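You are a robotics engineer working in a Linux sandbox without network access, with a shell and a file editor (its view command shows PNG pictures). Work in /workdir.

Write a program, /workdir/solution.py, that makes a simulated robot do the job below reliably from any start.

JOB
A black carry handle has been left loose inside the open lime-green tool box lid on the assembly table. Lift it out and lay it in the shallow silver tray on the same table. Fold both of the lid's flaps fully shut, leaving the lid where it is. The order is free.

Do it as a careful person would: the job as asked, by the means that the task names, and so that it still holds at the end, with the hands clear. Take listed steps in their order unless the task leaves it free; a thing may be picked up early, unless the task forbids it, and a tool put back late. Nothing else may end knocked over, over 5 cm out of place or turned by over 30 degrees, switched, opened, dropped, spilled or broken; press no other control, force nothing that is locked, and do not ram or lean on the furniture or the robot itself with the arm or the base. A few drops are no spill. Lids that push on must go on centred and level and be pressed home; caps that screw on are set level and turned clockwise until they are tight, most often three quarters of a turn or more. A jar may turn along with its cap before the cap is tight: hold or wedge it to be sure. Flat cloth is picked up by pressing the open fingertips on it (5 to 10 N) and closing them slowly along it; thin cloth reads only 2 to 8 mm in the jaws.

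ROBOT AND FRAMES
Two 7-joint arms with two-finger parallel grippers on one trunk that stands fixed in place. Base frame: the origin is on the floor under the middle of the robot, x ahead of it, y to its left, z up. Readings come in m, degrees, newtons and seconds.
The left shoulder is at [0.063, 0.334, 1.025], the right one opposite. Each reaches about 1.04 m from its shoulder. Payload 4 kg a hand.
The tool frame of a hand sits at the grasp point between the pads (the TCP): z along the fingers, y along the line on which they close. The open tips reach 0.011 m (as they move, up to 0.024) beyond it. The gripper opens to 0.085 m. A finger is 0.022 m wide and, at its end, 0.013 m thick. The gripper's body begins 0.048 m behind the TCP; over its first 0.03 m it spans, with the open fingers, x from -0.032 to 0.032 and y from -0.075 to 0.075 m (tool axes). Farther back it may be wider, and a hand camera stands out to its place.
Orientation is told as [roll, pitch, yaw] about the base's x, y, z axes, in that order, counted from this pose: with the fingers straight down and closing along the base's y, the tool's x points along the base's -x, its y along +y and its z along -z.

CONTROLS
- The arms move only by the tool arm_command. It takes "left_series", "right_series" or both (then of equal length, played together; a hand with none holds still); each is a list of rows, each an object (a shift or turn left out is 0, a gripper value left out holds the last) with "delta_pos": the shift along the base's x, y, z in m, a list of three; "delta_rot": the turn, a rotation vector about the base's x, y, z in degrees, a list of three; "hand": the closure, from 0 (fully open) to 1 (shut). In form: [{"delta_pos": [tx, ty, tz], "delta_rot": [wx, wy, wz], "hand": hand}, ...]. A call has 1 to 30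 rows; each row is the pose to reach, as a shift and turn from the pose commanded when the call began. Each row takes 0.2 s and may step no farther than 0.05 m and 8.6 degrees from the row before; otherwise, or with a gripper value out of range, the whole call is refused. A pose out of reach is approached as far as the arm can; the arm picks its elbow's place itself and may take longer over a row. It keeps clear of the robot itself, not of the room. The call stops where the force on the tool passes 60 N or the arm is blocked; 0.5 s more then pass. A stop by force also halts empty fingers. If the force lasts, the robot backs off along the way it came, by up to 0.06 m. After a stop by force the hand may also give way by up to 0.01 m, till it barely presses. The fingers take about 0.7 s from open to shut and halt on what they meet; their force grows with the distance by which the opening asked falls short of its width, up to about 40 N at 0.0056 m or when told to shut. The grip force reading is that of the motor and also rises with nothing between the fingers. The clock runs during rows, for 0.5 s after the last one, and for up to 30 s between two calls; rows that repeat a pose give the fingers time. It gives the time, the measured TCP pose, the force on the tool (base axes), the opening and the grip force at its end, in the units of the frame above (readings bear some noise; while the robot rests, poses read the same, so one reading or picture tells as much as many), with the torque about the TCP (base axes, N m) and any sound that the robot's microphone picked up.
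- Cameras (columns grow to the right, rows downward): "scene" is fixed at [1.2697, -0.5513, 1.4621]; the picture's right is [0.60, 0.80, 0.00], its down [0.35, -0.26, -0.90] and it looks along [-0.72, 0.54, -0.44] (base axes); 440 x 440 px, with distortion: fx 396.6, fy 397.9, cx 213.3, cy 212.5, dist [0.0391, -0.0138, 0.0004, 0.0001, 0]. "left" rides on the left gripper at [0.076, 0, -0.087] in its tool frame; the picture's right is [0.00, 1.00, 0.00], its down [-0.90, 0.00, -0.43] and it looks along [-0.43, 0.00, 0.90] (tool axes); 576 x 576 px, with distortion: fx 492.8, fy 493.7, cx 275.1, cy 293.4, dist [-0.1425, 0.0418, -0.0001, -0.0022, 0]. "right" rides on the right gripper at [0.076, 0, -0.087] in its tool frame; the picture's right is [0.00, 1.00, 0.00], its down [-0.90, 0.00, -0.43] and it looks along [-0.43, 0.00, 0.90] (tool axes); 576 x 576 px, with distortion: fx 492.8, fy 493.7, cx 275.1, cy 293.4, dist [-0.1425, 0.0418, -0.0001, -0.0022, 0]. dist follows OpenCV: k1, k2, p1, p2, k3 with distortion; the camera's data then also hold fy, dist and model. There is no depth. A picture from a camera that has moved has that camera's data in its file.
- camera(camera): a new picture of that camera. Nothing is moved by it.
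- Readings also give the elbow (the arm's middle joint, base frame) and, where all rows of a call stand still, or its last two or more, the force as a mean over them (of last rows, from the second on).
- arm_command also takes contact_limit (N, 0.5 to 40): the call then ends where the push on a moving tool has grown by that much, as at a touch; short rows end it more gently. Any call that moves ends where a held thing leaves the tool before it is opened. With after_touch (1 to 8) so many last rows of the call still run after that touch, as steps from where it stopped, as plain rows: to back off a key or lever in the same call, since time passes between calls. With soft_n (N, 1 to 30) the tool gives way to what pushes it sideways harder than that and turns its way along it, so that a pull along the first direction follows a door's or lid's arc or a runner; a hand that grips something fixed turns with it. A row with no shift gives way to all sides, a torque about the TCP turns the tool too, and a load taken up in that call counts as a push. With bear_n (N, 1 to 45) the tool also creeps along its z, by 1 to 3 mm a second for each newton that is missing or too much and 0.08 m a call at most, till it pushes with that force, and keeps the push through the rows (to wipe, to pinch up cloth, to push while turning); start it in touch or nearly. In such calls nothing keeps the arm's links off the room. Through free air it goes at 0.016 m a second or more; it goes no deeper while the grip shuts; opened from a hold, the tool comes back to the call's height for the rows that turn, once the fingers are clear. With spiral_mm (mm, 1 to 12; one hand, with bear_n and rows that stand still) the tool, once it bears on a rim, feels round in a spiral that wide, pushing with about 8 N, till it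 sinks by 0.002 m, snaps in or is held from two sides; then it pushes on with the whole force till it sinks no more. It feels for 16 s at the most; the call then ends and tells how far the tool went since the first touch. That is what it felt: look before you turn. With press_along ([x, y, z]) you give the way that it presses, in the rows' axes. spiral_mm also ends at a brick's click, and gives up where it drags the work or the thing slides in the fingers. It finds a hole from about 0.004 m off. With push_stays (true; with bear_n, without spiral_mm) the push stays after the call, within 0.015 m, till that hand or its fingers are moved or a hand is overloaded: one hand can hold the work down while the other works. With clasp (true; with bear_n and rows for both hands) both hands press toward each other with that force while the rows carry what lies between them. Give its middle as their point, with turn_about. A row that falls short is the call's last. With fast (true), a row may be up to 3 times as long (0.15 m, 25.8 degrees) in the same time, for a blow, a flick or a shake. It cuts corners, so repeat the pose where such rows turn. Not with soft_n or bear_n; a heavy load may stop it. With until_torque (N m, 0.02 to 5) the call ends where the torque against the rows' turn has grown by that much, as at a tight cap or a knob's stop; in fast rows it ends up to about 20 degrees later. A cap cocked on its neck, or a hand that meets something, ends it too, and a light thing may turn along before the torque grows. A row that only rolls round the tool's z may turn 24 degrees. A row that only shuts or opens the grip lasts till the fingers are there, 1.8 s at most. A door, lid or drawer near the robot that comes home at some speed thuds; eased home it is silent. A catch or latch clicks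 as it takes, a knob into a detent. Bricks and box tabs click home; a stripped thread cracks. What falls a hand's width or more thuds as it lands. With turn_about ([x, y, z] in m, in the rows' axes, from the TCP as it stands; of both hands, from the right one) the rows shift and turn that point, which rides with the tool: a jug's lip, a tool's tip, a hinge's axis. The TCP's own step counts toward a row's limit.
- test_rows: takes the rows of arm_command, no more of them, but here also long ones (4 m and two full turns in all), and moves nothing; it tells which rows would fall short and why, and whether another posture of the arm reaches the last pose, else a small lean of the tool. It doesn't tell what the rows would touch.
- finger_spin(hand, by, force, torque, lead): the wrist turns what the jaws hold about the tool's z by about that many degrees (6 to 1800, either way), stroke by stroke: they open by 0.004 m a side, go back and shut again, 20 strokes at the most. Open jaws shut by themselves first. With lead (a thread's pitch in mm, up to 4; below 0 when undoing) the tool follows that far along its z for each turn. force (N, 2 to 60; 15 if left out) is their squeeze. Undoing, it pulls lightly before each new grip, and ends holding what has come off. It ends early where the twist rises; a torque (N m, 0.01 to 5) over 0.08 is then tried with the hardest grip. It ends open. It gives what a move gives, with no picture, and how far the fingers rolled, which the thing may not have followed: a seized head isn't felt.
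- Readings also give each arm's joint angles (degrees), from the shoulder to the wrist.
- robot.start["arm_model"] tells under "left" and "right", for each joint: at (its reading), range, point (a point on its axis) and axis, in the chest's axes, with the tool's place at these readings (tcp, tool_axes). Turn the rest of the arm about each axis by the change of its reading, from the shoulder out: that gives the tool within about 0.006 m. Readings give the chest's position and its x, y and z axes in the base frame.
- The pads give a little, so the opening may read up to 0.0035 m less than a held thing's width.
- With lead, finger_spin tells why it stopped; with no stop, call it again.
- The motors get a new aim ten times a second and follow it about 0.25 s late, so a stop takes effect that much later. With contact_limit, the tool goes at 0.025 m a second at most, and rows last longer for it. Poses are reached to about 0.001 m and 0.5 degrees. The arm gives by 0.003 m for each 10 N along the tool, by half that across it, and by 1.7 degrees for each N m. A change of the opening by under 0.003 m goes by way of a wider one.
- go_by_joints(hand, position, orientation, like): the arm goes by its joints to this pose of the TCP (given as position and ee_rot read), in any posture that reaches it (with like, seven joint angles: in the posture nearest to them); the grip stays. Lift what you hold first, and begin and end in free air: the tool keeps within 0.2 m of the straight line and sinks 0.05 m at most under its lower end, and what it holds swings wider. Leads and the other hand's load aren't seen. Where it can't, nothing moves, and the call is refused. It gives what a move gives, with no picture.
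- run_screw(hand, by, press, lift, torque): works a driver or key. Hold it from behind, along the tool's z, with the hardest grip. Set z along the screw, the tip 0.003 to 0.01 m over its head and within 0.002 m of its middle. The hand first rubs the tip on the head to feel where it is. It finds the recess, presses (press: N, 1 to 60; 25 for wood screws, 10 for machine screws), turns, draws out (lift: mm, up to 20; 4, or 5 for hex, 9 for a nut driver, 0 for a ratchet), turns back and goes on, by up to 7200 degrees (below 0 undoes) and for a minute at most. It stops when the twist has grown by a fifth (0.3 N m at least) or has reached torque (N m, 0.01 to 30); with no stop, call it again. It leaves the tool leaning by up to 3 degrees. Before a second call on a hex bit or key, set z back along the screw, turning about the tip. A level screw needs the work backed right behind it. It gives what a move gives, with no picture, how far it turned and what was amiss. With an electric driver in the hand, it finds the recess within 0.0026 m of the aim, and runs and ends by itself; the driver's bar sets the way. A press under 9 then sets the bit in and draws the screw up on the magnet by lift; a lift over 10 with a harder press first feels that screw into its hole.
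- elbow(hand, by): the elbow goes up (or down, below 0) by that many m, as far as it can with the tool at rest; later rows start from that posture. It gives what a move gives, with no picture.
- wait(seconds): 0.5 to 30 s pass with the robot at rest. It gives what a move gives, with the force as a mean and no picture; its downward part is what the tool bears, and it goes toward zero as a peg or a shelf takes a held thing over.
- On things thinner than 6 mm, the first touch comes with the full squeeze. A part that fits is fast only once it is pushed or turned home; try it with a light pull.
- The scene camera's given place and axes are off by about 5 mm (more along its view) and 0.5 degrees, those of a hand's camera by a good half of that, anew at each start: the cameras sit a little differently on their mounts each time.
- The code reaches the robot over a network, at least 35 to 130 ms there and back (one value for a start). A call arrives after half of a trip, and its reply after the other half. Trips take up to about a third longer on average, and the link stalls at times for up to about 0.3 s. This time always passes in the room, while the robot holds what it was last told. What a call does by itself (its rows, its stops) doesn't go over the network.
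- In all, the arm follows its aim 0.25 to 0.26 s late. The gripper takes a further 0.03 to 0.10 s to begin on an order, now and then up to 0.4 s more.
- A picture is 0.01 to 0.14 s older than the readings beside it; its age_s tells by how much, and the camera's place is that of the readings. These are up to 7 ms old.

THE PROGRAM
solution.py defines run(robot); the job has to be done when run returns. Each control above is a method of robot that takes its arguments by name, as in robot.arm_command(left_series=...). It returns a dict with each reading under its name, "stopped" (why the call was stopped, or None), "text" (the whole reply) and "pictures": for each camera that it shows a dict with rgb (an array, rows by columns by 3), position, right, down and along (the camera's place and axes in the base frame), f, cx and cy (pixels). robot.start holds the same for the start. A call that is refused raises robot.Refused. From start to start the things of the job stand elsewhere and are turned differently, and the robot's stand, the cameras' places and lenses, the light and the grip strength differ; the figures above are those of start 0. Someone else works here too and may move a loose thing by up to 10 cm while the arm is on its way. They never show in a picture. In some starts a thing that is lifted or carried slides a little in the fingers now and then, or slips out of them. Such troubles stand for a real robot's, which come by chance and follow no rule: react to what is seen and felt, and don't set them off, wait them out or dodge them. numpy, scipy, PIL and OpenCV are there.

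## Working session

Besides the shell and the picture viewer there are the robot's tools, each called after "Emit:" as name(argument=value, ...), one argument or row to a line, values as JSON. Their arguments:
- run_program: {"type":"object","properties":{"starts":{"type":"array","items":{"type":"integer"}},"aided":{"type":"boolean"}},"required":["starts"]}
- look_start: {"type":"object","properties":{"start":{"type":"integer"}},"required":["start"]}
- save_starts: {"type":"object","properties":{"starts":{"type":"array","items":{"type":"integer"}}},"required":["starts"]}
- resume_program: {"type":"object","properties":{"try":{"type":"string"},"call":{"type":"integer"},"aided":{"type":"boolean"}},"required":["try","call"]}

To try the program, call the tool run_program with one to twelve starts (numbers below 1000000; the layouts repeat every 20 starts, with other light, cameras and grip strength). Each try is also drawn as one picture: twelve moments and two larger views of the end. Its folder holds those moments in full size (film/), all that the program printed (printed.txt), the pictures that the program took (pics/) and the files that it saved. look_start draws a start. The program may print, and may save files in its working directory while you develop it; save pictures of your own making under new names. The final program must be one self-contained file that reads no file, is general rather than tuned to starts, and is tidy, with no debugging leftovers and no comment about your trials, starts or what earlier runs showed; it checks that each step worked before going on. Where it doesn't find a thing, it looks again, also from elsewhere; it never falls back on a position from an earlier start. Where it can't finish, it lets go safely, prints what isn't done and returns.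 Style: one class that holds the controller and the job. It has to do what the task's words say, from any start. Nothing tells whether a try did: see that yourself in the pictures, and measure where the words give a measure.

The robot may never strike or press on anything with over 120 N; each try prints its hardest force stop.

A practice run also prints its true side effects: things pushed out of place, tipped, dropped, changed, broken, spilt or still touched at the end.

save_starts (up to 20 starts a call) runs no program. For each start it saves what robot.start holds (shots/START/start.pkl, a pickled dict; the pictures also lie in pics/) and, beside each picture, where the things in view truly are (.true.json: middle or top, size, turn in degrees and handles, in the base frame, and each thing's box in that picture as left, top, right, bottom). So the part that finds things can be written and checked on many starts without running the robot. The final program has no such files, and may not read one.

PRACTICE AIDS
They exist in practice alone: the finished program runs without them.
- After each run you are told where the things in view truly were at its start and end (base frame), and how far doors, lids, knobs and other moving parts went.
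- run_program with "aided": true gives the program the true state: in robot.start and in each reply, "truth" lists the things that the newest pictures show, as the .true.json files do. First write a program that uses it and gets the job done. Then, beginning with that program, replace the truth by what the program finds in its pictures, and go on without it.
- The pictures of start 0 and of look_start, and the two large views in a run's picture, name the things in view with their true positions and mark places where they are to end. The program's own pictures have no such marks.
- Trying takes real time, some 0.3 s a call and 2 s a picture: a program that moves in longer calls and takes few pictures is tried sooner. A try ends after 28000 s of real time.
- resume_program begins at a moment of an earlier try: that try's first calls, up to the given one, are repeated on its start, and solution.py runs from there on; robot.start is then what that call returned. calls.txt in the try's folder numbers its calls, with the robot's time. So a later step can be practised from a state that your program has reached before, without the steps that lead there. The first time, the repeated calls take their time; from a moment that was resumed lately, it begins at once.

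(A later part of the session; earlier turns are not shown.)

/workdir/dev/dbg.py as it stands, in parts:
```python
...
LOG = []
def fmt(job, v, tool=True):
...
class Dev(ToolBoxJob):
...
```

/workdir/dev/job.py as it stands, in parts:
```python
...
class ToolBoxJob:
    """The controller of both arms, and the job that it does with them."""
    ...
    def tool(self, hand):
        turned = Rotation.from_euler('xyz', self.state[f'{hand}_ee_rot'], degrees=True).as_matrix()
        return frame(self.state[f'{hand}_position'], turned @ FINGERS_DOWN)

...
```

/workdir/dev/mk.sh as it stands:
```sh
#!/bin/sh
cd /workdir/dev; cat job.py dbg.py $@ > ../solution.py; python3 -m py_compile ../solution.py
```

Emit:
run_program(
  starts=[200,201,202,203,204,205,206,207,208,209],
)

```text
start 200: the program ran to its end; ended at 290 s after 117 calls; force stops 0; side effects: none; picture: runs/058_start200/film.png
truly, at the start (base frame, m): carry handle middle [0.64, -0.205, 0.97], turned -90.0 degrees; weighing tray top [0.624, 0.587, 0.854], turned -27.0 degrees; left flap of lid number one middle [0.703, -0.155, 1.03], turned to 91.0 degrees (shut 0.0, open 98.0); right flap of lid number one middle [0.703, -0.403, 1.03], turned to 88.0 degrees (shut 0.0, open 98.0); left closing rod middle [0.548, -0.118, 0.981], turned to -0.0 degrees (shut 0.0, open 80.0); right closing rod middle [0.548, -0.443, 0.981], turned to -0.0 degrees (shut 0.0, open 80.0); right press ram middle [0.678, 0.214, 0.948], slid to 0.0 (shut 0.0, open 0.05)
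truly, at the end (base frame, m): carry handle middle [0.625, 0.584, 0.868], turned 64.0 degrees; weighing tray top [0.624, 0.587, 0.854], turned -27.0 degrees; left flap of lid number one middle [0.704, -0.201, 0.986], turned to -0.0 degrees (shut 0.0, open 98.0); right flap of lid number one middle [0.704, -0.36, 0.986], turned to -0.0 degrees (shut 0.0, open 98.0); right closing rod middle [0.548, -0.443, 0.981], turned to -0.0 degrees (shut 0.0, open 80.0); left closing rod middle [0.548, -0.118, 0.981], turned to -0.0 degrees (shut 0.0, open 80.0); tool box lid number one middle [0.702, -0.279, 0.967], turned -90.0 degrees; right press ram middle [0.678, 0.214, 0.948], slid to 0.0 (shut 0.0, open 0.05)
truly, parts that move: left flap of lid number one turns from 0 (shut) to 98 (open) degrees: 91 at the start, -0 to 91 on the way, -0 at the end; right flap of lid number one turns from 0 (shut) to 98 (open) degrees: 88 at the start, -0 to 88.1 on the way, -0 at the end; left closing rod turns from 0 (shut) to 80 (open) degrees: -0 at the start, -0 to -0 on the way, -0 at the end; right closing rod turns from 0 (shut) to 80 (open) degrees: -0 at the start, -0 to -0 on the way, -0 at the end; right press ram slides from 0 (shut) to 50 (open) mm: 0 at the start, 0 to 0 on the way, 0 at the end; left press ram slides from 0 (shut) to 50 (open) mm: 0 at the start, 0 to 0 on the way, 0 at the end
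Done.

start 201: the program ran to its end; ended at 255 s after 98 calls; force stops 0; side effects: none; picture: runs/058_start201/film.png
truly, at the start (base frame, m): carry handle middle [0.632, -0.205, 0.97], turned -90.0 degrees; weighing tray top [0.474, 0.46, 0.854], turned 24.0 degrees; left flap of lid number one middle [0.695, -0.155, 1.03], turned to 91.0 degrees (shut 0.0, open 98.0); right flap of lid number one middle [0.695, -0.403, 1.03], turned to 88.0 degrees (shut 0.0, open 98.0); left closing rod middle [0.548, -0.118, 0.981], turned to -0.0 degrees (shut 0.0, open 80.0); right closing rod middle [0.548, -0.443, 0.981], turned to -0.0 degrees (shut 0.0, open 80.0); tool box lid number one middle [0.694, -0.279, 0.967], turned -90.0 degrees; right press ram middle [0.678, 0.214, 0.948], slid to 0.0 (shut 0.0, open 0.05)
truly, at the end (base frame, m): carry handle middle [0.474, 0.459, 0.875], turned -66.0 degrees; weighing tray top [0.474, 0.46, 0.854], turned 24.0 degrees; left flap of lid number one middle [0.695, -0.201, 0.986], turned to -0.0 degrees (shut 0.0, open 98.0); right flap of lid number one middle [0.695, -0.36, 0.986], turned to -0.0 degrees (shut 0.0, open 98.0); right closing rod middle [0.548, -0.443, 0.981], turned to -0.0 degrees (shut 0.0, open 80.0); left closing rod middle [0.548, -0.118, 0.981], turned to -0.0 degrees (shut 0.0, open 80.0); tool box lid number one middle [0.694, -0.28, 0.967], turned -90.0 degrees; weighing tray middle [0.474, 0.46, 0.858], turned 24.0 degrees; right press ram middle [0.678, 0.214, 0.948], slid to 0.0 (shut 0.0, open 0.05)
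truly, parts that move: left flap of lid number one turns from 0 (shut) to 98 (open) degrees: 91 at the start, -0 to 91 on the way, -0 at the end; right flap of lid number one turns from 0 (shut) to 98 (open) degrees: 88 at the start, -0 to 88 on the way, -0 at the end; left closing rod turns from 0 (shut) to 80 (open) degrees: -0 at the start, -0 to -0 on the way, -0 at the end; right closing rod turns from 0 (shut) to 80 (open) degrees: -0 at the start, -0 to -0 on the way, -0 at the end; right press ram slides from 0 (shut) to 50 (open) mm: 0 at the start, 0 to 0 on the way, 0 at the end; left press ram slides from 0 (shut) to 50 (open) mm: 0 at the start, 0 to 0 on the way, 0 at the end
Done.

start 202: the program ran to its end; ended at 252 s after 101 calls; force stops 0; side effects: none; picture: runs/058_start202/film.png
truly, at the start (base frame, m): carry handle middle [0.65, -0.155, 0.97], turned -90.0 degrees; weighing tray top [0.417, 0.401, 0.854], turned -165.0 degrees; left flap of lid number one middle [0.713, -0.105, 1.03], turned to 91.0 degrees (shut 0.0, open 98.0); right flap of lid number one middle [0.713, -0.353, 1.03], turned to 88.0 degrees (shut 0.0, open 98.0); left closing rod middle [0.548, -0.068, 0.981], turned to -0.0 degrees (shut 0.0, open 80.0); right closing rod middle [0.548, -0.393, 0.981], turned to -0.0 degrees (shut 0.0, open 80.0); right press ram middle [0.678, 0.264, 0.948], slid to 0.0 (shut 0.0, open 0.05)
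truly, at the end (base frame, m): carry handle middle [0.414, 0.4, 0.875], turned -75.0 degrees; weighing tray top [0.417, 0.401, 0.854], turned -165.0 degrees; left flap of lid number one middle [0.714, -0.15, 0.986], turned to -0.0 degrees (shut 0.0, open 98.0); right flap of lid number one middle [0.714, -0.309, 0.986], turned to -0.0 degrees (shut 0.0, open 98.0); right closing rod middle [0.548, -0.393, 0.981], turned to -0.0 degrees (shut 0.0, open 80.0); left closing rod middle [0.548, -0.068, 0.981], turned to -0.0 degrees (shut 0.0, open 80.0); tool box lid number one middle [0.712, -0.229, 0.967], turned -90.0 degrees; weighing tray middle [0.417, 0.401, 0.858], turned -165.0 degrees; right press ram middle [0.678, 0.264, 0.948], slid to 0.0 (shut 0.0, open 0.05)
truly, parts that move: left flap of lid number one turns from 0 (shut) to 98 (open) degrees: 91 at the start, -0 to 91 on the way, -0 at the end; right flap of lid number one turns from 0 (shut) to 98 (open) degrees: 88 at the start, -0 to 88 on the way, -0 at the end; left closing rod turns from 0 (shut) to 80 (open) degrees: -0 at the start, -0 to -0 on the way, -0 at the end; right closing rod turns from 0 (shut) to 80 (open) degrees: -0 at the start, -0 to -0 on the way, -0 at the end; right press ram slides from 0 (shut) to 50 (open) mm: 0 at the start, 0 to 0 on the way, 0 at the end; left press ram slides from 0 (shut) to 50 (open) mm: 0 at the start, 0 to 0 on the way, 0 at the end
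Done.

start 203: the program ran to its end; ended at 264 s after 99 calls; force stops 0; side effects: none; picture: runs/058_start203/film.png
truly, at the start (base frame, m): carry handle middle [0.69, -0.255, 0.97], turned -90.0 degrees; left flap of lid number one middle [0.753, -0.205, 1.03], turned to 91.0 degrees (shut 0.0, open 98.0); right flap of lid number one middle [0.753, -0.453, 1.03], turned to 88.0 degrees (shut 0.0, open 98.0); left closing rod middle [0.598, -0.168, 0.981], turned to -0.0 degrees (shut 0.0, open 80.0); right closing rod middle [0.598, -0.493, 0.981], turned to -0.0 degrees (shut 0.0, open 80.0); right press ram middle [0.728, 0.164, 0.948], slid to 0.0 (shut 0.0, open 0.05); tool box lid number one middle [0.752, -0.329, 0.967], turned -90.0 degrees
truly, at the end (base frame, m): carry handle middle [0.789, 0.519, 0.875], turned -128.0 degrees; weighing tray top [0.796, 0.527, 0.854], turned 142.0 degrees; left flap of lid number one middle [0.754, -0.251, 0.986], turned to -0.0 degrees (shut 0.0, open 98.0); right flap of lid number one middle [0.753, -0.41, 0.986], turned to -0.0 degrees (shut 0.0, open 98.0); left closing rod middle [0.598, -0.168, 0.981], turned to -0.0 degrees (shut 0.0, open 80.0); right closing rod middle [0.598, -0.493, 0.981], turned to -0.0 degrees (shut 0.0, open 80.0); tool box lid number one middle [0.752, -0.329, 0.967], turned -90.0 degrees
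truly, parts that move: left flap of lid number one turns from 0 (shut) to 98 (open) degrees: 91 at the start, -0 to 91 on the way, -0 at the end; right flap of lid number one turns from 0 (shut) to 98 (open) degrees: 88 at the start, -0 to 88.1 on the way, -0 at the end; left closing rod turns from 0 (shut) to 80 (open) degrees: -0 at the start, -0 to -0 on the way, -0 at the end; right closing rod turns from 0 (shut) to 80 (open) degrees: -0 at the start, -0 to -0 on the way, -0 at the end; right press ram slides from 0 (shut) to 50 (open) mm: 0 at the start, 0 to 0 on the way, 0 at the end; left press ram slides from 0 (shut) to 50 (open) mm: 0 at the start, 0 to 0 on the way, 0 at the end
Done.

start 204: the program ran to its end; ended at 674 s after 238 calls; force stops 0; side effects: none; picture: runs/058_start204/film.png
truly, at the start (base frame, m): carry handle middle [0.69, -0.155, 0.97], turned -90.0 degrees; left flap of lid number one middle [0.753, -0.105, 1.03], turned to 91.0 degrees (shut 0.0, open 98.0); right flap of lid number one middle [0.753, -0.353, 1.03], turned to 88.0 degrees (shut 0.0, open 98.0); right closing rod middle [0.598, -0.393, 0.981], turned to -0.0 degrees (shut 0.0, open 80.0); left closing rod middle [0.598, -0.068, 0.981], turned to -0.0 degrees (shut 0.0, open 80.0); tool box lid number one middle [0.752, -0.229, 0.967], turned -90.0 degrees
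truly, at the end (base frame, m): carry handle middle [0.595, 0.411, 0.875], turned -68.0 degrees; weighing tray top [0.593, 0.41, 0.854], turned -158.0 degrees; left flap of lid number one middle [0.754, -0.151, 0.986], turned to -0.0 degrees (shut 0.0, open 98.0); right flap of lid number one middle [0.754, -0.31, 0.986], turned to -0.0 degrees (shut 0.0, open 98.0); right closing rod middle [0.598, -0.393, 0.981], turned to -0.0 degrees (shut 0.0, open 80.0); left closing rod middle [0.598, -0.068, 0.981], turned to -0.0 degrees (shut 0.0, open 80.0); tool box lid number one middle [0.752, -0.229, 0.967], turned -90.0 degrees; weighing tray middle [0.593, 0.41, 0.858], turned -158.0 degrees
truly, parts that move: left flap of lid number one turns from 0 (shut) to 98 (open) degrees: 91 at the start, -0 to 91 on the way, -0 at the end; right flap of lid number one turns from 0 (shut) to 98 (open) degrees: 88 at the start, -0 to 88 on the way, -0 at the end; right closing rod turns from 0 (shut) to 80 (open) degrees: -0 at the start, -0 to -0 on the way, -0 at the end; left closing rod turns from 0 (shut) to 80 (open) degrees: -0 at the start, -0 to -0 on the way, -0 at the end; left press ram slides from 0 (shut) to 50 (open) mm: 0 at the start, 0 to 0 on the way, 0 at the end; right press ram slides from 0 (shut) to 50 (open) mm: 0 at the start, 0 to 0 on the way, 0 at the end
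Done.

start 205: the program ran to its end; ended at 344 s after 131 calls; force stops 0; side effects: none; picture: runs/058_start205/film.png
truly, at the start (base frame, m): carry handle middle [0.69, -0.205, 0.97], turned -90.0 degrees; left flap of lid number one middle [0.753, -0.155, 1.03], turned to 91.0 degrees (shut 0.0, open 98.0); right flap of lid number one middle [0.753, -0.403, 1.03], turned to 88.0 degrees (shut 0.0, open 98.0); left closing rod middle [0.598, -0.117, 0.981], turned to -0.0 degrees (shut 0.0, open 80.0)
truly, at the end (base frame, m): carry handle middle [0.672, 0.453, 0.875], turned -69.0 degrees; weighing tray top [0.672, 0.452, 0.854], turned -159.0 degrees; left flap of lid number one middle [0.753, -0.2, 0.986], turned to -0.0 degrees (shut 0.0, open 98.0); right flap of lid number one middle [0.753, -0.359, 0.986], turned to -0.0 degrees (shut 0.0, open 98.0); right closing rod middle [0.598, -0.443, 0.981], turned to -0.0 degrees (shut 0.0, open 80.0); left closing rod middle [0.598, -0.117, 0.981], turned to -0.0 degrees (shut 0.0, open 80.0); tool box lid number one middle [0.752, -0.279, 0.967], turned -90.0 degrees
truly, parts that move: left flap of lid number one turns from 0 (shut) to 98 (open) degrees: 91 at the start, -0 to 94 on the way, -0 at the end; right flap of lid number one turns from 0 (shut) to 98 (open) degrees: 88 at the start, -0 to 88 on the way, -0 at the end; left closing rod turns from 0 (shut) to 80 (open) degrees: -0 at the start, -0 to -0 on the way, -0 at the end; right closing rod turns from 0 (shut) to 80 (open) degrees: -0 at the start, -0 to -0 on the way, -0 at the end; left press ram slides from 0 (shut) to 50 (open) mm: 0 at the start, 0 to 0 on the way, 0 at the end; right press ram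 slides from 0 (shut) to 50 (open) mm: 0 at the start, 0 to 0 on the way, 0 at the end
Done.

start 206: the program ran to its end; ended at 297 s after 118 calls; force stops 0; side effects: none; picture: runs/058_start206/film.png
truly, at the start (base frame, m): carry handle middle [0.69, -0.205, 0.97], turned -90.0 degrees; left flap of lid number one middle [0.753, -0.155, 1.03], turned to 91.0 degrees (shut 0.0, open 98.0); right flap of lid number one middle [0.753, -0.403, 1.03], turned to 88.0 degrees (shut 0.0, open 98.0); left closing rod middle [0.598, -0.117, 0.981], turned to -0.0 degrees (shut 0.0, open 80.0); right press ram middle [0.728, 0.214, 0.948], slid to 0.0 (shut 0.0, open 0.05)
truly, at the end (base frame, m): carry handle middle [0.64, 0.498, 0.868], turned 169.0 degrees; weighing tray top [0.641, 0.498, 0.854], turned -101.0 degrees; left flap of lid number one middle [0.754, -0.201, 0.986], turned to -0.0 degrees (shut 0.0, open 98.0); right flap of lid number one middle [0.754, -0.36, 0.986], turned to -0.0 degrees (shut 0.0, open 98.0); right closing rod middle [0.598, -0.443, 0.981], turned to -0.0 degrees (shut 0.0, open 80.0); left closing rod middle [0.598, -0.117, 0.981], turned to -0.0 degrees (shut 0.0, open 80.0); tool box lid number one middle [0.752, -0.28, 0.967], turned -90.0 degrees
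truly, parts that move: left flap of lid number one turns from 0 (shut) to 98 (open) degrees: 91 at the start, -0 to 91 on the way, -0 at the end; right flap of lid number one turns from 0 (shut) to 98 (open) degrees: 88 at the start, -0 to 88.1 on the way, -0 at the end; left closing rod turns from 0 (shut) to 80 (open) degrees: -0 at the start, -0 to -0 on the way, -0 at the end; right press ram slides from 0 (shut) to 50 (open) mm: 0 at the start, 0 to 0 on the way, 0 at the end; right closing rod turns from 0 (shut) to 80 (open) degrees: -0 at the start, -0 to -0 on the way, -0 at the end; left press ram slides from 0 (shut) to 50 (open) mm: 0 at the start, 0 to 0 on the way, 0 at the end
Done.

start 207: the program ran to its end; ended at 465 s after 172 calls; force stops 0; side effects: none; picture: runs/058_start207/film.png
truly, at the start (base frame, m): carry handle middle [0.64, -0.255, 0.97], turned -90.0 degrees; weighing tray top [0.615, 0.489, 0.854], turned -116.0 degrees; left flap of lid number one middle [0.703, -0.205, 1.03], turned to 91.0 degrees (shut 0.0, open 98.0); right flap of lid number one middle [0.703, -0.453, 1.03], turned to 88.0 degrees (shut 0.0, open 98.0); left closing rod middle [0.548, -0.168, 0.981], turned to -0.0 degrees (shut 0.0, open 80.0); right closing rod middle [0.548, -0.493, 0.981], turned to -0.0 degrees (shut 0.0, open 80.0); right press ram middle [0.678, 0.164, 0.948], slid to 0.0 (shut 0.0, open 0.05); tool box lid number one middle [0.702, -0.329, 0.967], turned -90.0 degrees
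truly, at the end (base frame, m): carry handle middle [0.617, 0.489, 0.868], turned 154.0 degrees; weighing tray top [0.615, 0.489, 0.854], turned -116.0 degrees; left flap of lid number one middle [0.703, -0.251, 0.986], turned to -0.0 degrees (shut 0.0, open 98.0); right flap of lid number one middle [0.703, -0.41, 0.986], turned to -0.0 degrees (shut 0.0, open 98.0); left closing rod middle [0.548, -0.168, 0.981], turned to -0.0 degrees (shut 0.0, open 80.0); right closing rod middle [0.548, -0.493, 0.981], turned to -0.0 degrees (shut 0.0, open 80.0); tool box lid number one middle [0.701, -0.329, 0.967], turned -90.0 degrees
truly, parts that move: left flap of lid number one turns from 0 (shut) to 98 (open) degrees: 91 at the start, -0 to 91.1 on the way, -0 at the end; right flap of lid number one turns from 0 (shut) to 98 (open) degrees: 88 at the start, -0 to 88 on the way, -0 at the end; left closing rod turns from 0 (shut) to 80 (open) degrees: -0 at the start, -0 to -0 on the way, -0 at the end; right closing rod turns from 0 (shut) to 80 (open) degrees: -0 at the start, -0 to -0 on the way, -0 at the end; right press ram slides from 0 (shut) to 50 (open) mm: 0 at the start, 0 to 0 on the way, 0 at the end; left press ram slides from 0 (shut) to 50 (open) mm: 0 at the start, 0 to 0 on the way, 0 at the end
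Done.

start 208: the program ran to its end; ended at 252 s after 98 calls; force stops 0; side effects: none; picture: runs/058_start208/film.png
truly, at the start (base frame, m): carry handle middle [0.69, -0.255, 0.97], turned -90.0 degrees; weighing tray top [0.562, 0.349, 0.854], turned 30.0 degrees; left flap of lid number one middle [0.753, -0.205, 1.03], turned to 91.0 degrees (shut 0.0, open 98.0); right flap of lid number one middle [0.753, -0.453, 1.03], turned to 88.0 degrees (shut 0.0, open 98.0); left closing rod middle [0.598, -0.168, 0.981], turned to -0.0 degrees (shut 0.0, open 80.0); right press ram middle [0.728, 0.164, 0.948], slid to 0.0 (shut 0.0, open 0.05)
truly, at the end (base frame, m): carry handle middle [0.564, 0.349, 0.875], turned -60.0 degrees; weighing tray top [0.562, 0.349, 0.854], turned 30.0 degrees; left flap of lid number one middle [0.753, -0.251, 0.986], turned to -0.0 degrees (shut 0.0, open 98.0); right flap of lid number one middle [0.754, -0.41, 0.986], turned to -0.0 degrees (shut 0.0, open 98.0); left closing rod middle [0.598, -0.168, 0.981], turned to -0.0 degrees (shut 0.0, open 80.0); right closing rod middle [0.598, -0.493, 0.981], turned to -0.0 degrees (shut 0.0, open 80.0); tool box lid number one middle [0.752, -0.329, 0.967], turned -90.0 degrees; weighing tray middle [0.562, 0.349, 0.858], turned 30.0 degrees
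truly, parts that move: left flap of lid number one turns from 0 (shut) to 98 (open) degrees: 91 at the start, -0 to 91 on the way, -0 at the end; right flap of lid number one turns from 0 (shut) to 98 (open) degrees: 88 at the start, -0 to 88.1 on the way, -0 at the end; left closing rod turns from 0 (shut) to 80 (open) degrees: -0 at the start, -0 to -0 on the way, -0 at the end; right press ram slides from 0 (shut) to 50 (open) mm: 0 at the start, 0 to 0 on the way, 0 at the end; right closing rod turns from 0 (shut) to 80 (open) degrees: -0 at the start, -0 to -0 on the way, -0 at the end; left press ram slides from 0 (shut) to 50 (open) mm: 0 at the start, 0 to 0 on the way, 0 at the end
Done.

start 209: the program ran to its end; ended at 257 s after 99 calls; force stops 0; side effects: none; picture: runs/058_start209/film.png
truly, at the start (base frame, m): carry handle middle [0.699, -0.255, 0.97], turned -90.0 degrees; weighing tray top [0.53, 0.512, 0.854], turned -100.0 degrees; left flap of lid number one middle [0.762, -0.205, 1.03], turned to 91.0 degrees (shut 0.0, open 98.0); right flap of lid number one middle [0.762, -0.453, 1.03], turned to 88.0 degrees (shut 0.0, open 98.0); left closing rod middle [0.598, -0.168, 0.981], turned to -0.0 degrees (shut 0.0, open 80.0); right closing rod middle [0.598, -0.493, 0.981], turned to -0.0 degrees (shut 0.0, open 80.0); right press ram middle [0.728, 0.164, 0.948], slid to 0.0 (shut 0.0, open 0.05)
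truly, at the end (base frame, m): carry handle middle [0.531, 0.511, 0.875], turned 170.0 degrees; weighing tray top [0.53, 0.512, 0.854], turned -100.0 degrees; left flap of lid number one middle [0.762, -0.251, 0.986], turned to -0.0 degrees (shut 0.0, open 98.0); right flap of lid number one middle [0.762, -0.41, 0.986], turned to -0.0 degrees (shut 0.0, open 98.0); left closing rod middle [0.598, -0.168, 0.981], turned to -0.0 degrees (shut 0.0, open 80.0); right closing rod middle [0.598, -0.493, 0.981], turned to -0.0 degrees (shut 0.0, open 80.0); tool box lid number one middle [0.761, -0.329, 0.967], turned -90.0 degrees; weighing tray middle [0.53, 0.512, 0.858], turned -100.0 degrees
truly, parts that move: left flap of lid number one turns from 0 (shut) to 98 (open) degrees: 91 at the start, -0 to 92.6 on the way, -0 at the end; right flap of lid number one turns from 0 (shut) to 98 (open) degrees: 88 at the start, -0 to 88 on the way, -0 at the end; left closing rod turns from 0 (shut) to 80 (open) degrees: -0 at the start, -0 to -0 on the way, -0 at the end; right closing rod turns from 0 (shut) to 80 (open) degrees: -0 at the start, -0 to -0 on the way, -0 at the end; right press ram slides from 0 (shut) to 50 (open) mm: 0 at the start, 0 to 0 on the way, 0 at the end; left press ram slides from 0 (shut) to 50 (open) mm: 0 at the start, 0 to 0 on the way, 0 at the end
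Done.
```

View /workdir/runs/058_start204/film.png

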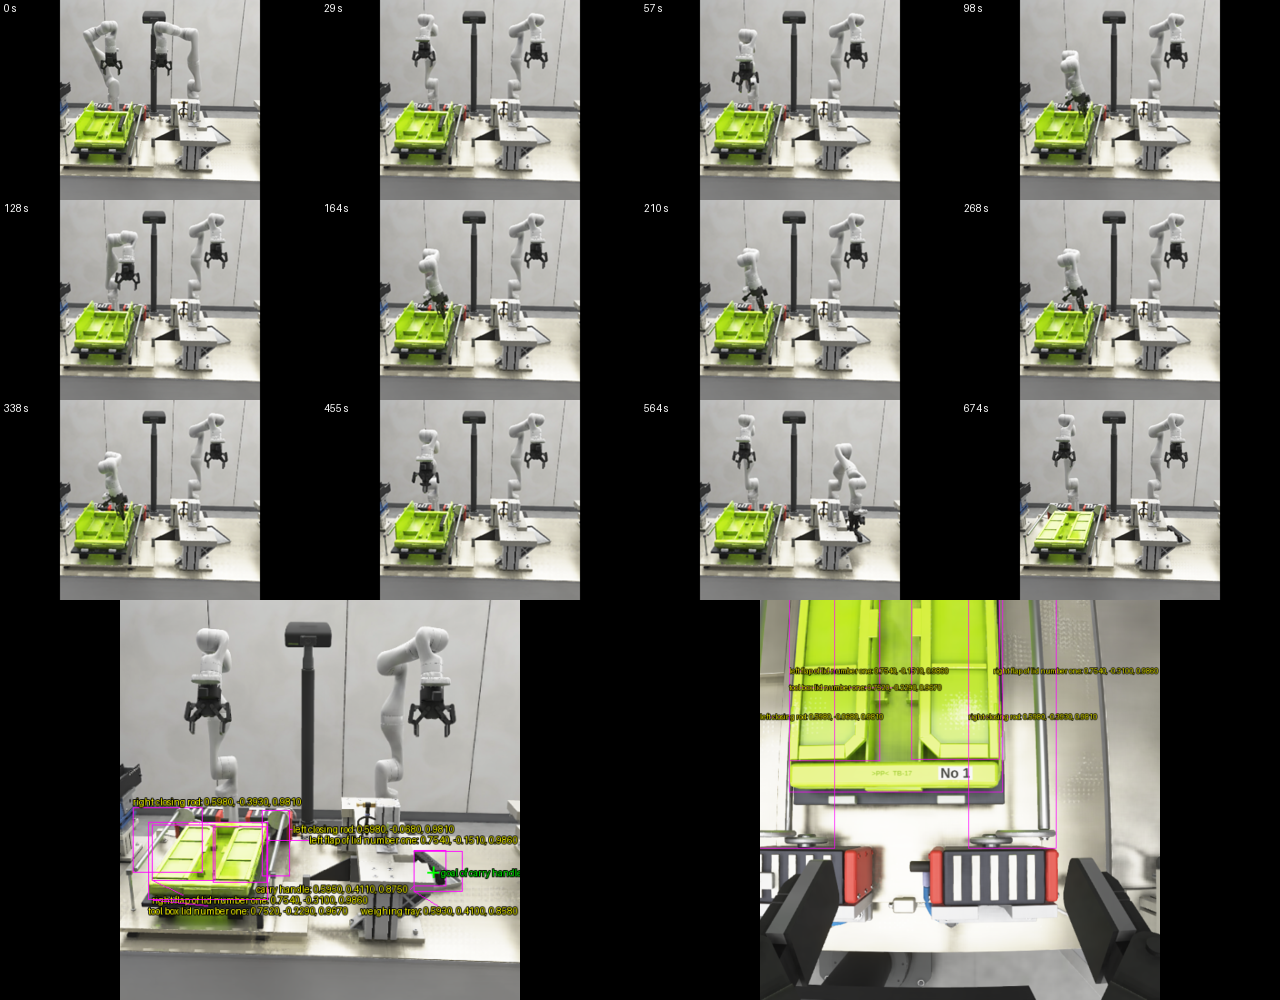

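```bash
cd /workdir; ls runs/058_start204 runs/058_start204/pics | tr '\n' ' ' | cut -c1-2500; echo; head -5 runs/058_start204/calls.txt; cat runs/058_start204/pics/$(ls runs/058_start204/pics | grep json | head -1) | head -c 600; df -h /workdir | tail -1
```

```text
runs/058_start204: calls.txt film film.png pics printed.txt solution.py  runs/058_start204/pics: 000_left.json 000_left.png 000_right.json 000_right.png 000_scene.json 000_scene.png 004_left.json 004_left.png 007_right.json 007_right.png 009_right.json 009_right.png 012_right.json 012_right.png 014_right.json 014_right.png 018_left.json 018_left.png 021_left.json 021_left.png 025_right.json 025_right.png 027_right.json 027_right.png 031_right.json 031_right.png 035_right.json 035_right.png 037_right.json 037_right.png 040_right.json 040_right.png 043_right.json 043_right.png 049_right.json 049_right.png 062_right.json 062_right.png 064_right.json 064_right.png 067_right.json 067_right.png 070_right.json 070_right.png 076_right.json 076_right.png 087_right.json 087_right.png 090_right.json 090_right.png 092_right.json 092_right.png 095_right.json 095_right.png 100_right.json 100_right.png 111_right.json 111_right.png 113_right.json 113_right.png 115_right.json 115_right.png 118_right.json 118_right.png 123_right.json 123_right.png 133_right.json 133_right.png 135_right.json 135_right.png 138_right.json 138_right.png 140_right.json 140_right.png 145_right.json 145_right.png 155_right.json 155_right.png 158_right.json 158_right.png 160_right.json 160_right.png 162_right.json 162_right.png 167_right.json 167_right.png 171_right.json 171_right.png 173_right.json 173_right.png 175_right.json 175_right.png 178_right.json 178_right.png 192_right.json 192_right.png 194_right.json 194_right.png 196_right.json 196_right.png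 198_right.json 198_right.png 201_right.json 201_right.png 205_right.json 205_right.png 216_left.json 216_left.png 218_left.json 218_left.png 220_left.json 220_left.png 224_left.json 224_left.png 227_left.json 227_left.png 240_left.json 240_left.png 242_left.json 242_left.png 244_left.json 244_left.png 248_right.json 248_right.png 250_right.json 250_right.png 266_right.json 266_right.png 268_right.json 268_right.png 

1 1.0 s arm_command
2 7.9 s go_by_joints
3 8.0 s camera
4 16.9 s go_by_joints
5 17.0 s camera
{"position": [0.2933, 0.0684, 1.2811], "right": [0.0005, 1.0, 0.0004], "down": [0.9028, -0.0007, 0.43], "along": [0.43, 0.0001, -0.9028], "f": 492.8, "cx": 275.1, "cy": 293.4, "fy": 493.7, "dist": [-0.1425, 0.0418, -0.0001, -0.0022, 0], "model": "radial", "age_s": 0.036}/dev/vda        252G  3.9G   78G   5% /
```

```bash
cd /workdir; cat > dev/sheet.py <<'EOF'
import sys,cv2,numpy as np,glob
run=sys.argv[1]; ims=[]
for n in sys.argv[2:]:
    f=glob.glob(f'/workdir/runs/{run}/pics/{int(n):03d}_*.png')[0]; im=cv2.resize(cv2.imread(f),(320,320),interpolation=cv2.INTER_AREA); cv2.putText(im,n,(5,20),0,0.7,(0,0,255),2); ims.append(im)
while len(ims)%4: ims.append(ims[0]*0)
cv2.imwrite('/workdir/v/a.png',np.vstack([np.hstack(ims[i:i+4]) for i in range(0,len(ims),4)]))
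EOF
python3 dev/sheet.py 058_start204 25 40 49 67 76 92 115 138 160 175 178 198; awk '{printf "%s:%s%s ", $1,$2,($4=="camera"?"c":"")}' runs/058_start204/calls.txt | cut -c1-2000
```

```text
1:1.0 2:7.9 3:8.0c 4:16.9 5:17.0c 6:18.8 7:18.8c 8:23.2 9:23.3c 10:25.4 11:25.5c 12:28.7 13:30.9 14:31.0c 15:34.3 16:34.4c 17:37.6 18:41.4 19:41.4c 20:46.0 21:46.0c 22:51.9 23:53.8 24:53.9c 25:57.1 26:58.3 27:58.4c 28:61.4 29:61.5c 30:65.0 31:65.1c 32:72.9 33:72.9c 34:85.7 35:92.7 36:94.3 37:94.4c 38:96.5 39:98.0 40:104.7 41:111.2 42:113.2 43:115.0 44:120.9 45:122.3 46:122.4c 47:125.1 48:125.1c 49:128.0 50:128.1c 51:135.1 52:135.2c 53:146.1 54:152.8 55:154.0 56:154.1c 57:156.2 58:157.7 59:164.3 60:170.9 61:172.7 62:174.5 63:180.2 64:181.7 65:181.8c 66:184.7 67:184.8c 68:187.9 69:188.0c 70:194.9 71:195.0c 72:203.4 73:210.2 74:211.4 75:211.5c 76:213.6 77:215.3 78:221.8 79:228.5 80:230.3 81:232.1 82:237.7 83:239.1 84:239.2c 85:241.4 86:241.5c 87:244.2 88:244.2c 89:250.8 90:250.9c 91:260.6 92:267.5 93:268.7 94:268.8c 95:270.9 96:272.5 97:279.1 98:285.7 99:287.5 100:289.3 101:294.9 102:296.5 103:296.5c 104:298.7 105:298.8c 106:302.2 107:302.3c 108:309.5 109:309.6c 110:319.4 111:326.4 112:327.9 113:328.0c 114:330.2 115:331.7 116:338.3 117:344.9 118:346.6 119:348.4 120:354.0 121:355.6 122:355.6c 123:358.6 124:358.7c 125:362.2 126:362.2c 127:368.0 128:368.1c 129:376.3 130:383.3 131:384.6 132:384.7c 133:391.8 134:393.4 135:394.9 136:395.0c 137:398.0 138:398.1c 139:401.8 140:401.9c 141:409.0 142:409.1c 143:420.5 144:427.5 145:428.8 146:430.8 147:432.2 148:438.8 149:445.4 150:447.2 151:449.0 152:454.6 153:456.2 154:456.3c 155:458.6 156:458.6c 157:461.6 158:461.7c 159:468.6 160:468.7c 161:475.3 162:477.3 163:477.5c 164:478.6 165:481.2 166:481.2c 167:482.4 168:484.1 169:489.5 170:495.7 171:498.5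 172:499.4 173:501.4 174:506.6 175:508.8 176:508.9c 177:515.2 178:515.3c 179:520.8 180:520.9c 181:532.6 182:535.5 183:535.6c 184:536.6 185:539.1 186:539.2c 187:540.5 188:542.0 189:547.8 190:554.4 191:558.8 192:561.1 193:563.8 194:564.8 195:566.8 196:569.4 197:570.5 198:570.6c 199:573.4 200:573.5c 201:579.3 202:579.4c 203:584.8 204:588.0 205:589.2 206:589.3c 207:592.1 208:592.2c 209:594.0 
```

View /workdir/v/a.png

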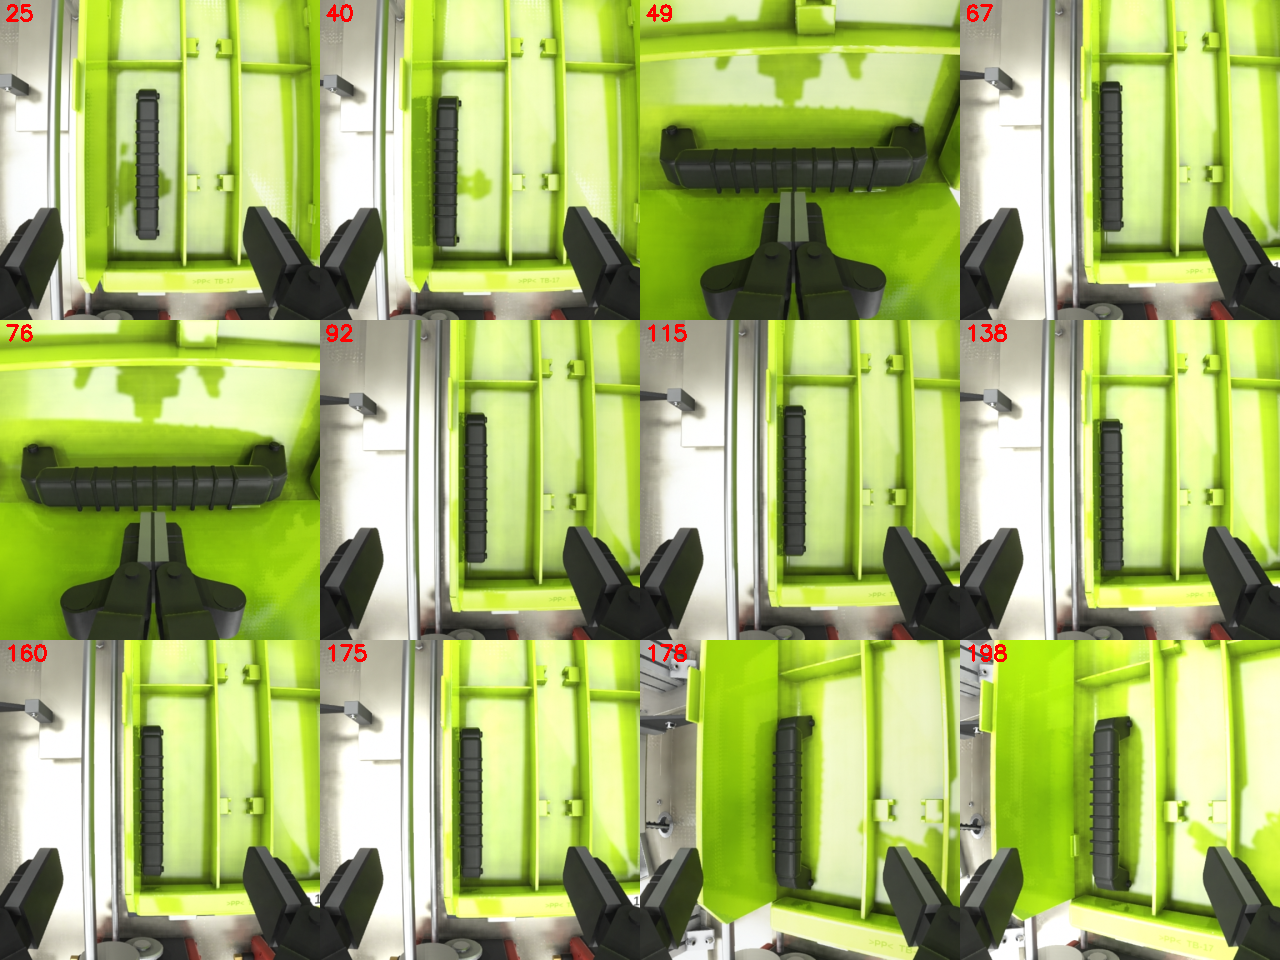

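```bash
cd /workdir/dev; cat > dg.py <<'EOF'

_pd = ToolBoxJob.plan_drag
def _plan_drag(self, hand, handle, shifts, costs):
    p = _pd(self, hand, handle, shifts, costs)
    if p is not None: LOG.append(f'  dragplan n={len(p)} {fmt(self, p[0])} {fmt(self, p[1])} {fmt(self, p[-1])}')
    return p
Dev.plan_drag = _plan_drag
_fo = ToolBoxJob.follow
def _follow(self, hand, poses, guard=None, openings=None):
    r = _fo(self, hand, poses, guard, openings)
    if guard == 12: LOG.append(f"  dragged {r} from {fmt(self, poses[0])} to {fmt(self, self.tool(hand))} F={self.state[hand + '_ft_force']}")
    return r
Dev.follow = _follow
EOF
./mk.sh dg.py
```

```text
(no output)
```

Emit:
run_program(
  starts=[204,207],
  aided=true,
)

```text
start 204: the program ran to its end; ended at 435 s after 162 calls; force stops 0; side effects: none; picture: runs/059_start204/film.png
truly, at the start (base frame, m): carry handle middle [0.69, -0.155, 0.97], turned -90.0 degrees; left flap of lid number one middle [0.753, -0.105, 1.03], turned to 91.0 degrees (shut 0.0, open 98.0); right flap of lid number one middle [0.753, -0.353, 1.03], turned to 88.0 degrees (shut 0.0, open 98.0); right closing rod middle [0.598, -0.393, 0.981], turned to -0.0 degrees (shut 0.0, open 80.0); left closing rod middle [0.598, -0.068, 0.981], turned to -0.0 degrees (shut 0.0, open 80.0); tool box lid number one middle [0.752, -0.229, 0.967], turned -90.0 degrees
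truly, at the end (base frame, m): carry handle middle [0.594, 0.41, 0.875], turned -68.0 degrees; weighing tray top [0.593, 0.41, 0.854], turned -158.0 degrees; left flap of lid number one middle [0.753, -0.153, 0.986], turned to -0.0 degrees (shut 0.0, open 98.0); right flap of lid number one middle [0.754, -0.312, 0.986], turned to -0.0 degrees (shut 0.0, open 98.0); right closing rod middle [0.598, -0.393, 0.981], turned to -0.0 degrees (shut 0.0, open 80.0); left closing rod middle [0.598, -0.068, 0.981], turned to -0.0 degrees (shut 0.0, open 80.0); tool box lid number one middle [0.752, -0.232, 0.967], turned -90.0 degrees; weighing tray middle [0.593, 0.41, 0.858], turned -158.0 degrees
truly, parts that move: left flap of lid number one turns from 0 (shut) to 98 (open) degrees: 91 at the start, -0 to 96.8 on the way, -0 at the end; right flap of lid number one turns from 0 (shut) to 98 (open) degrees: 88 at the start, -0 to 88 on the way, -0 at the end; right closing rod turns from 0 (shut) to 80 (open) degrees: -0 at the start, -0 to -0 on the way, -0 at the end; left closing rod turns from 0 (shut) to 80 (open) degrees: -0 at the start, -0 to -0 on the way, -0 at the end; left press ram slides from 0 (shut) to 50 (open) mm: 0 at the start, 0 to 0 on the way, 0 at the end; right press ram slides from 0 (shut) to 50 (open) mm: 0 at the start, 0 to 0 on the way, 0 at the end
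Done.

start 207: the program ran to its end; ended at 247 s after 101 calls; force stops 0; side effects: none; picture: runs/059_start207/film.png
truly, at the start (base frame, m): carry handle middle [0.64, -0.255, 0.97], turned -90.0 degrees; weighing tray top [0.615, 0.489, 0.854], turned -116.0 degrees; left flap of lid number one middle [0.703, -0.205, 1.03], turned to 91.0 degrees (shut 0.0, open 98.0); right flap of lid number one middle [0.703, -0.453, 1.03], turned to 88.0 degrees (shut 0.0, open 98.0); left closing rod middle [0.548, -0.168, 0.981], turned to -0.0 degrees (shut 0.0, open 80.0); right closing rod middle [0.548, -0.493, 0.981], turned to -0.0 degrees (shut 0.0, open 80.0); right press ram middle [0.678, 0.164, 0.948], slid to 0.0 (shut 0.0, open 0.05); tool box lid number one middle [0.702, -0.329, 0.967], turned -90.0 degrees
truly, at the end (base frame, m): carry handle middle [0.613, 0.489, 0.875], turned 154.0 degrees; weighing tray top [0.615, 0.489, 0.854], turned -116.0 degrees; left flap of lid number one middle [0.703, -0.251, 0.986], turned to -0.0 degrees (shut 0.0, open 98.0); right flap of lid number one middle [0.703, -0.41, 0.986], turned to -0.0 degrees (shut 0.0, open 98.0); left closing rod middle [0.548, -0.168, 0.981], turned to -0.0 degrees (shut 0.0, open 80.0); right closing rod middle [0.548, -0.493, 0.981], turned to -0.0 degrees (shut 0.0, open 80.0); tool box lid number one middle [0.702, -0.33, 0.967], turned -90.0 degrees
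truly, parts that move: left flap of lid number one turns from 0 (shut) to 98 (open) degrees: 91 at the start, -0 to 91.6 on the way, -0 at the end; right flap of lid number one turns from 0 (shut) to 98 (open) degrees: 88 at the start, -0 to 88 on the way, -0 at the end; left closing rod turns from 0 (shut) to 80 (open) degrees: -0 at the start, -0 to -0 on the way, -0 at the end; right closing rod turns from 0 (shut) to 80 (open) degrees: -0 at the start, -0 to -0 on the way, -0 at the end; right press ram slides from 0 (shut) to 50 (open) mm: 0 at the start, 0 to 0 on the way, 0 at the end; left press ram slides from 0 (shut) to 50 (open) mm: 0 at the start, 0 to 0 on the way, 0 at the end
Done.
```

```bash
cd /workdir; ./lg 059 204 | grep -v "find_tray\|better_p\|tow ->\|shift_clear" | cut -c1-170; awk '{printf "%s:%s%s ", $1,$2,($4=="camera"?"c":"")}' runs/058_start207/calls.txt | cut -c1-1500; ls runs/058_start207/pics | grep png | tr '\n' ' ' | sed 's/.png//g; s/_right/r/g; s/_left/l/g'
```

```text
#11 v3 find_lid [ 0.7529 -0.23  ] -0.09 (90.790,88.154) TRUE [ 0.752 -0.23 ] 91.0 88.0
#21 v7 find_handle -> P[-0.0624,0.0747,0.9701,0.1,0.0,0.2] q=0.80 TRUE [-0.063,0.0749,0.97] yaw -90.0 tilt 0
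#21 v7 plan_transfer -> {hand=right grasp=T[-0.062,0.07,0.992,0,0,20] o=0.038 w=0.029 grip_cost=7.070 place=T[-0.16,0.306,0.892,0,0,20] to_tray=False cost=22.070} 
#24 v8 confirm_handle q=0.14 TRUE [-0.079,0.1069,0.97] yaw -89.0 tilt 0
#24 v8 pick -> False 
#29 v10 find_lid [ 0.7534 -0.2299] 0.10 (90.690,88.240) TRUE [ 0.752 -0.23 ] 91.0 88.0
#33 v12 find_handle -> P[-0.0788,0.1071,0.9704,0.1,0.1,1.0] q=0.78 TRUE [-0.079,0.1069,0.97] yaw -89.0 tilt 0
#33 v12 plan_transfer 
  dragplan n=17 T[-0.079,0.099,1.017,91,0,15] T[-0.059,0.097,1.017,91,0,15] T[-0.078,0.061,1.017,91,0,15]
#37 v13 confirm_handle q=0.06 TRUE [-0.079,0.1069,0.97] yaw -89.0 tilt 0
#37 v13 drag -> True 
#43 v15 find_lid [ 0.7531 -0.2303] 0.07 (91.090,87.938) TRUE [ 0.752 -0.23 ] 91.0 88.0
#47 v17 find_handle -> P[-0.079,0.107,0.9705,0.2,0.0,1.0] q=0.76 TRUE [-0.079,0.1069,0.97] yaw -89.0 tilt 0
#47 v17 plan_transfer 
  dragplan n=17 T[-0.079,0.099,1.017,-89,0,15] T[-0.059,0.097,1.017,-89,0,15] T[-0.078,0.061,1.017,-89,0,15]
   #52 t=128.4 right stop=F T[-0.078,0.099,1.017,-89,0,15] F=[-0.2,0.4,1.4]
  dragged True from T[-0.079,0.099,1.015,-89,0,15] to T[-0.078,0.06,1.015,-89,0,15] F=[0.1,-0.4,-0.9]
#56 v17 drag -> True 
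#61 v19 find_lid [ 0.7532 -0.2297] 0.07 (90.823,88.173) TRUE [ 0.752 -0.23 ] 91.0 88.0
#65 v21 find_handle -> P[-0.0729,0.1039,0.9702,-0.1,0.1,-178.9] q=0.79 TRUE [-0.073,0.1039,0.97] yaw -89.0 tilt 0
#65 v21 plan_transfer 
  dragplan n=17 T[-0.073,0.1,1.017,-89,0,15] T[-0.053,0.098,1.017,-89,0,15] T[-0.072,0.062,1.017,-89,0,15]
   #70 t=186.4 right stop=F T[-0.072,0.1,1.017,-89,0,15] F=[0.1,-0.8,-0.1]
  dragged True from T[-0.073,0.1,1.015,-89,0,15] to T[-0.07,0.061,1.017,-89,0,15] F=[1.2,0.4,6.8]
#74 v21 drag -> True 
#79 v23 find_lid [ 0.7531 -0.2295] 0.08 (90.884,88.181) TRUE [ 0.752 -0.23 ] 91.1 87.9
#83 v25 find_handle -> P[-0.0734,0.0653,0.97,0.0,0.0,0.7] q=0.82 TRUE [-0.074,0.0649,0.97] yaw -90.0 tilt 0
#83 v25 plan_transfer -> {hand=right grasp=T[-0.073,0.067,0.983,1,-8,4] o=0.036 w=0.027 grip_cost=5.819 place=T[-0.16,0.297,0.884,0,-8,4] to_tray=False cost=21.269} 
   #95 t=255.6 right stop=F T[-0.16,0.296,0.886,0,-8,4] F=[0.7,-0.4,0.2]
#97 v27 deliver -> [0.587,0.063,0.87] 
#104 v30 find_handle -> P[-0.158,0.2984,0.8709,0,0.1,-0.3] q=0.69 TRUE [-0.1573,0.2988,0.871] yaw -90.0 tilt 0
#104 v30 plan_transfer -> {hand=left grasp=T[-0.158,0.298,0.883,0,0,0] o=0.050 w=0.026 grip_cost=0.125 place=T[-0.162,0.638,0.888,22,0,0] to_tray=True cost=0.140} 
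   #117 t=324.1 left stop=F T[-0.161,0.639,0.888,22,0,0] F=[-0.2,0.7,0.3]
#119 v32 deliver -> [0.594,0.41,0.874] 
#126 v35 find_handle -> P[-0.1599,0.6392,0.875,-0.1,0.0,22.1] q=0.81 TRUE [-0.1598,0.6398,0.875] yaw -68.0 tilt 0
#132 v37 find_lid [ 0.7531 -0.2305] 0.15 (97.236,88.062) TRUE [ 0.752 -0.231] 96.8 87.9
#148 v39 find_lid [ 0.753  -0.2291] 0.05 (0.001,88.481) TRUE [ 0.752 -0.23 ] -0.0 87.9
   #154 t=417.8 right stop=None ['heard: thud'] T[-0.003,-0.03,1.013,0,-12,-33] F=[-0.9,0.1,0.6]
end t=435.2 calls=162 undone=[] cpu=115
1:1.0 2:7.9 3:8.0c 4:17.0 5:17.1c 6:18.6 7:18.7c 8:22.6 9:22.6c 10:25.0 11:25.1c 12:28.1 13:30.1 14:30.2c 15:32.9 16:33.0c 17:36.1 18:38.4 19:38.4c 20:44.2 21:44.3c 22:50.4 23:52.4 24:52.5c 25:53.4 26:55.9 27:56.0c 28:57.5 29:59.1 30:62.9 31:65.0 32:68.1 33:69.7 34:69.8c 35:71.9 36:72.0c 37:74.5 38:74.6c 39:81.6 40:81.6c 41:96.7 42:101.5 43:101.6c 44:102.6 45:105.2 46:105.2c 47:106.7 48:108.7 49:115.8 50:122.2 51:124.9 52:125.9 53:127.8 54:134.3 55:136.6 56:136.7c 57:143.5 58:143.6c 59:150.5 60:150.5c 61:163.3 62:165.2 63:166.8 64:166.8c 65:167.8 66:170.4 67:170.4c 68:171.6 69:173.2 70:177.8 71:178.7 72:180.9 73:187.5 74:189.3 75:190.9 76:190.9c 77:197.5 78:197.5c 79:202.9 80:203.0c 81:215.6 82:218.2 83:220.3 84:220.4c 85:221.4 86:224.0 87:224.0c 88:225.4 89:226.9 90:234.3 91:240.9 92:246.2 93:252.0 94:253.6 95:253.7c 96:257.7 97:257.8c 98:264.5 99:264.6c 100:280.5 101:284.8 102:284.9c 103:285.9 104:288.4 105:288.5c 106:289.9 107:291.4 108:293.4 109:300.0 110:304.5 111:309.8 112:311.4 113:311.4c 114:314.9 115:315.0c 116:321.1 117:321.2c 118:334.0 119:338.4 120:338.5c 121:339.4 122:341.9 123:342.0c 124:343.4 125:344.8 126:347.6 127:349.4 128:350.4 129:352.4 130:358.2 131:359.6 132:359.6c 133:362.6 134:362.6c 135:370.3 136:370.4c 137:376.2 138:378.7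 139:379.9 140:380.0c 141:382.3 142:382.4c 143:384.6 144:387.7 145:389.9 146:396.5 147:399.3 148:405.5 149:407.3 150:408.6 151:411.4 152:415.9 153:417.4 154:420.0 155:421.4 156:421.5c 157:423.8 158:423.9c 159:426.1 160:429.4 161:431.
000l 000r 000_scene 004l 007r 009r 012r 014r 018l 020l 024r 027r 031r 035r 044r 046r 049r 052r 056r 060r 074l 077l 079l 084l 087l 098l 101l 103l 108l 111l 121l 123l 125l 129l 132l 141l 143l 146l 150l 153l 163l 165l 167l 172r 174r 190r 192r 
```

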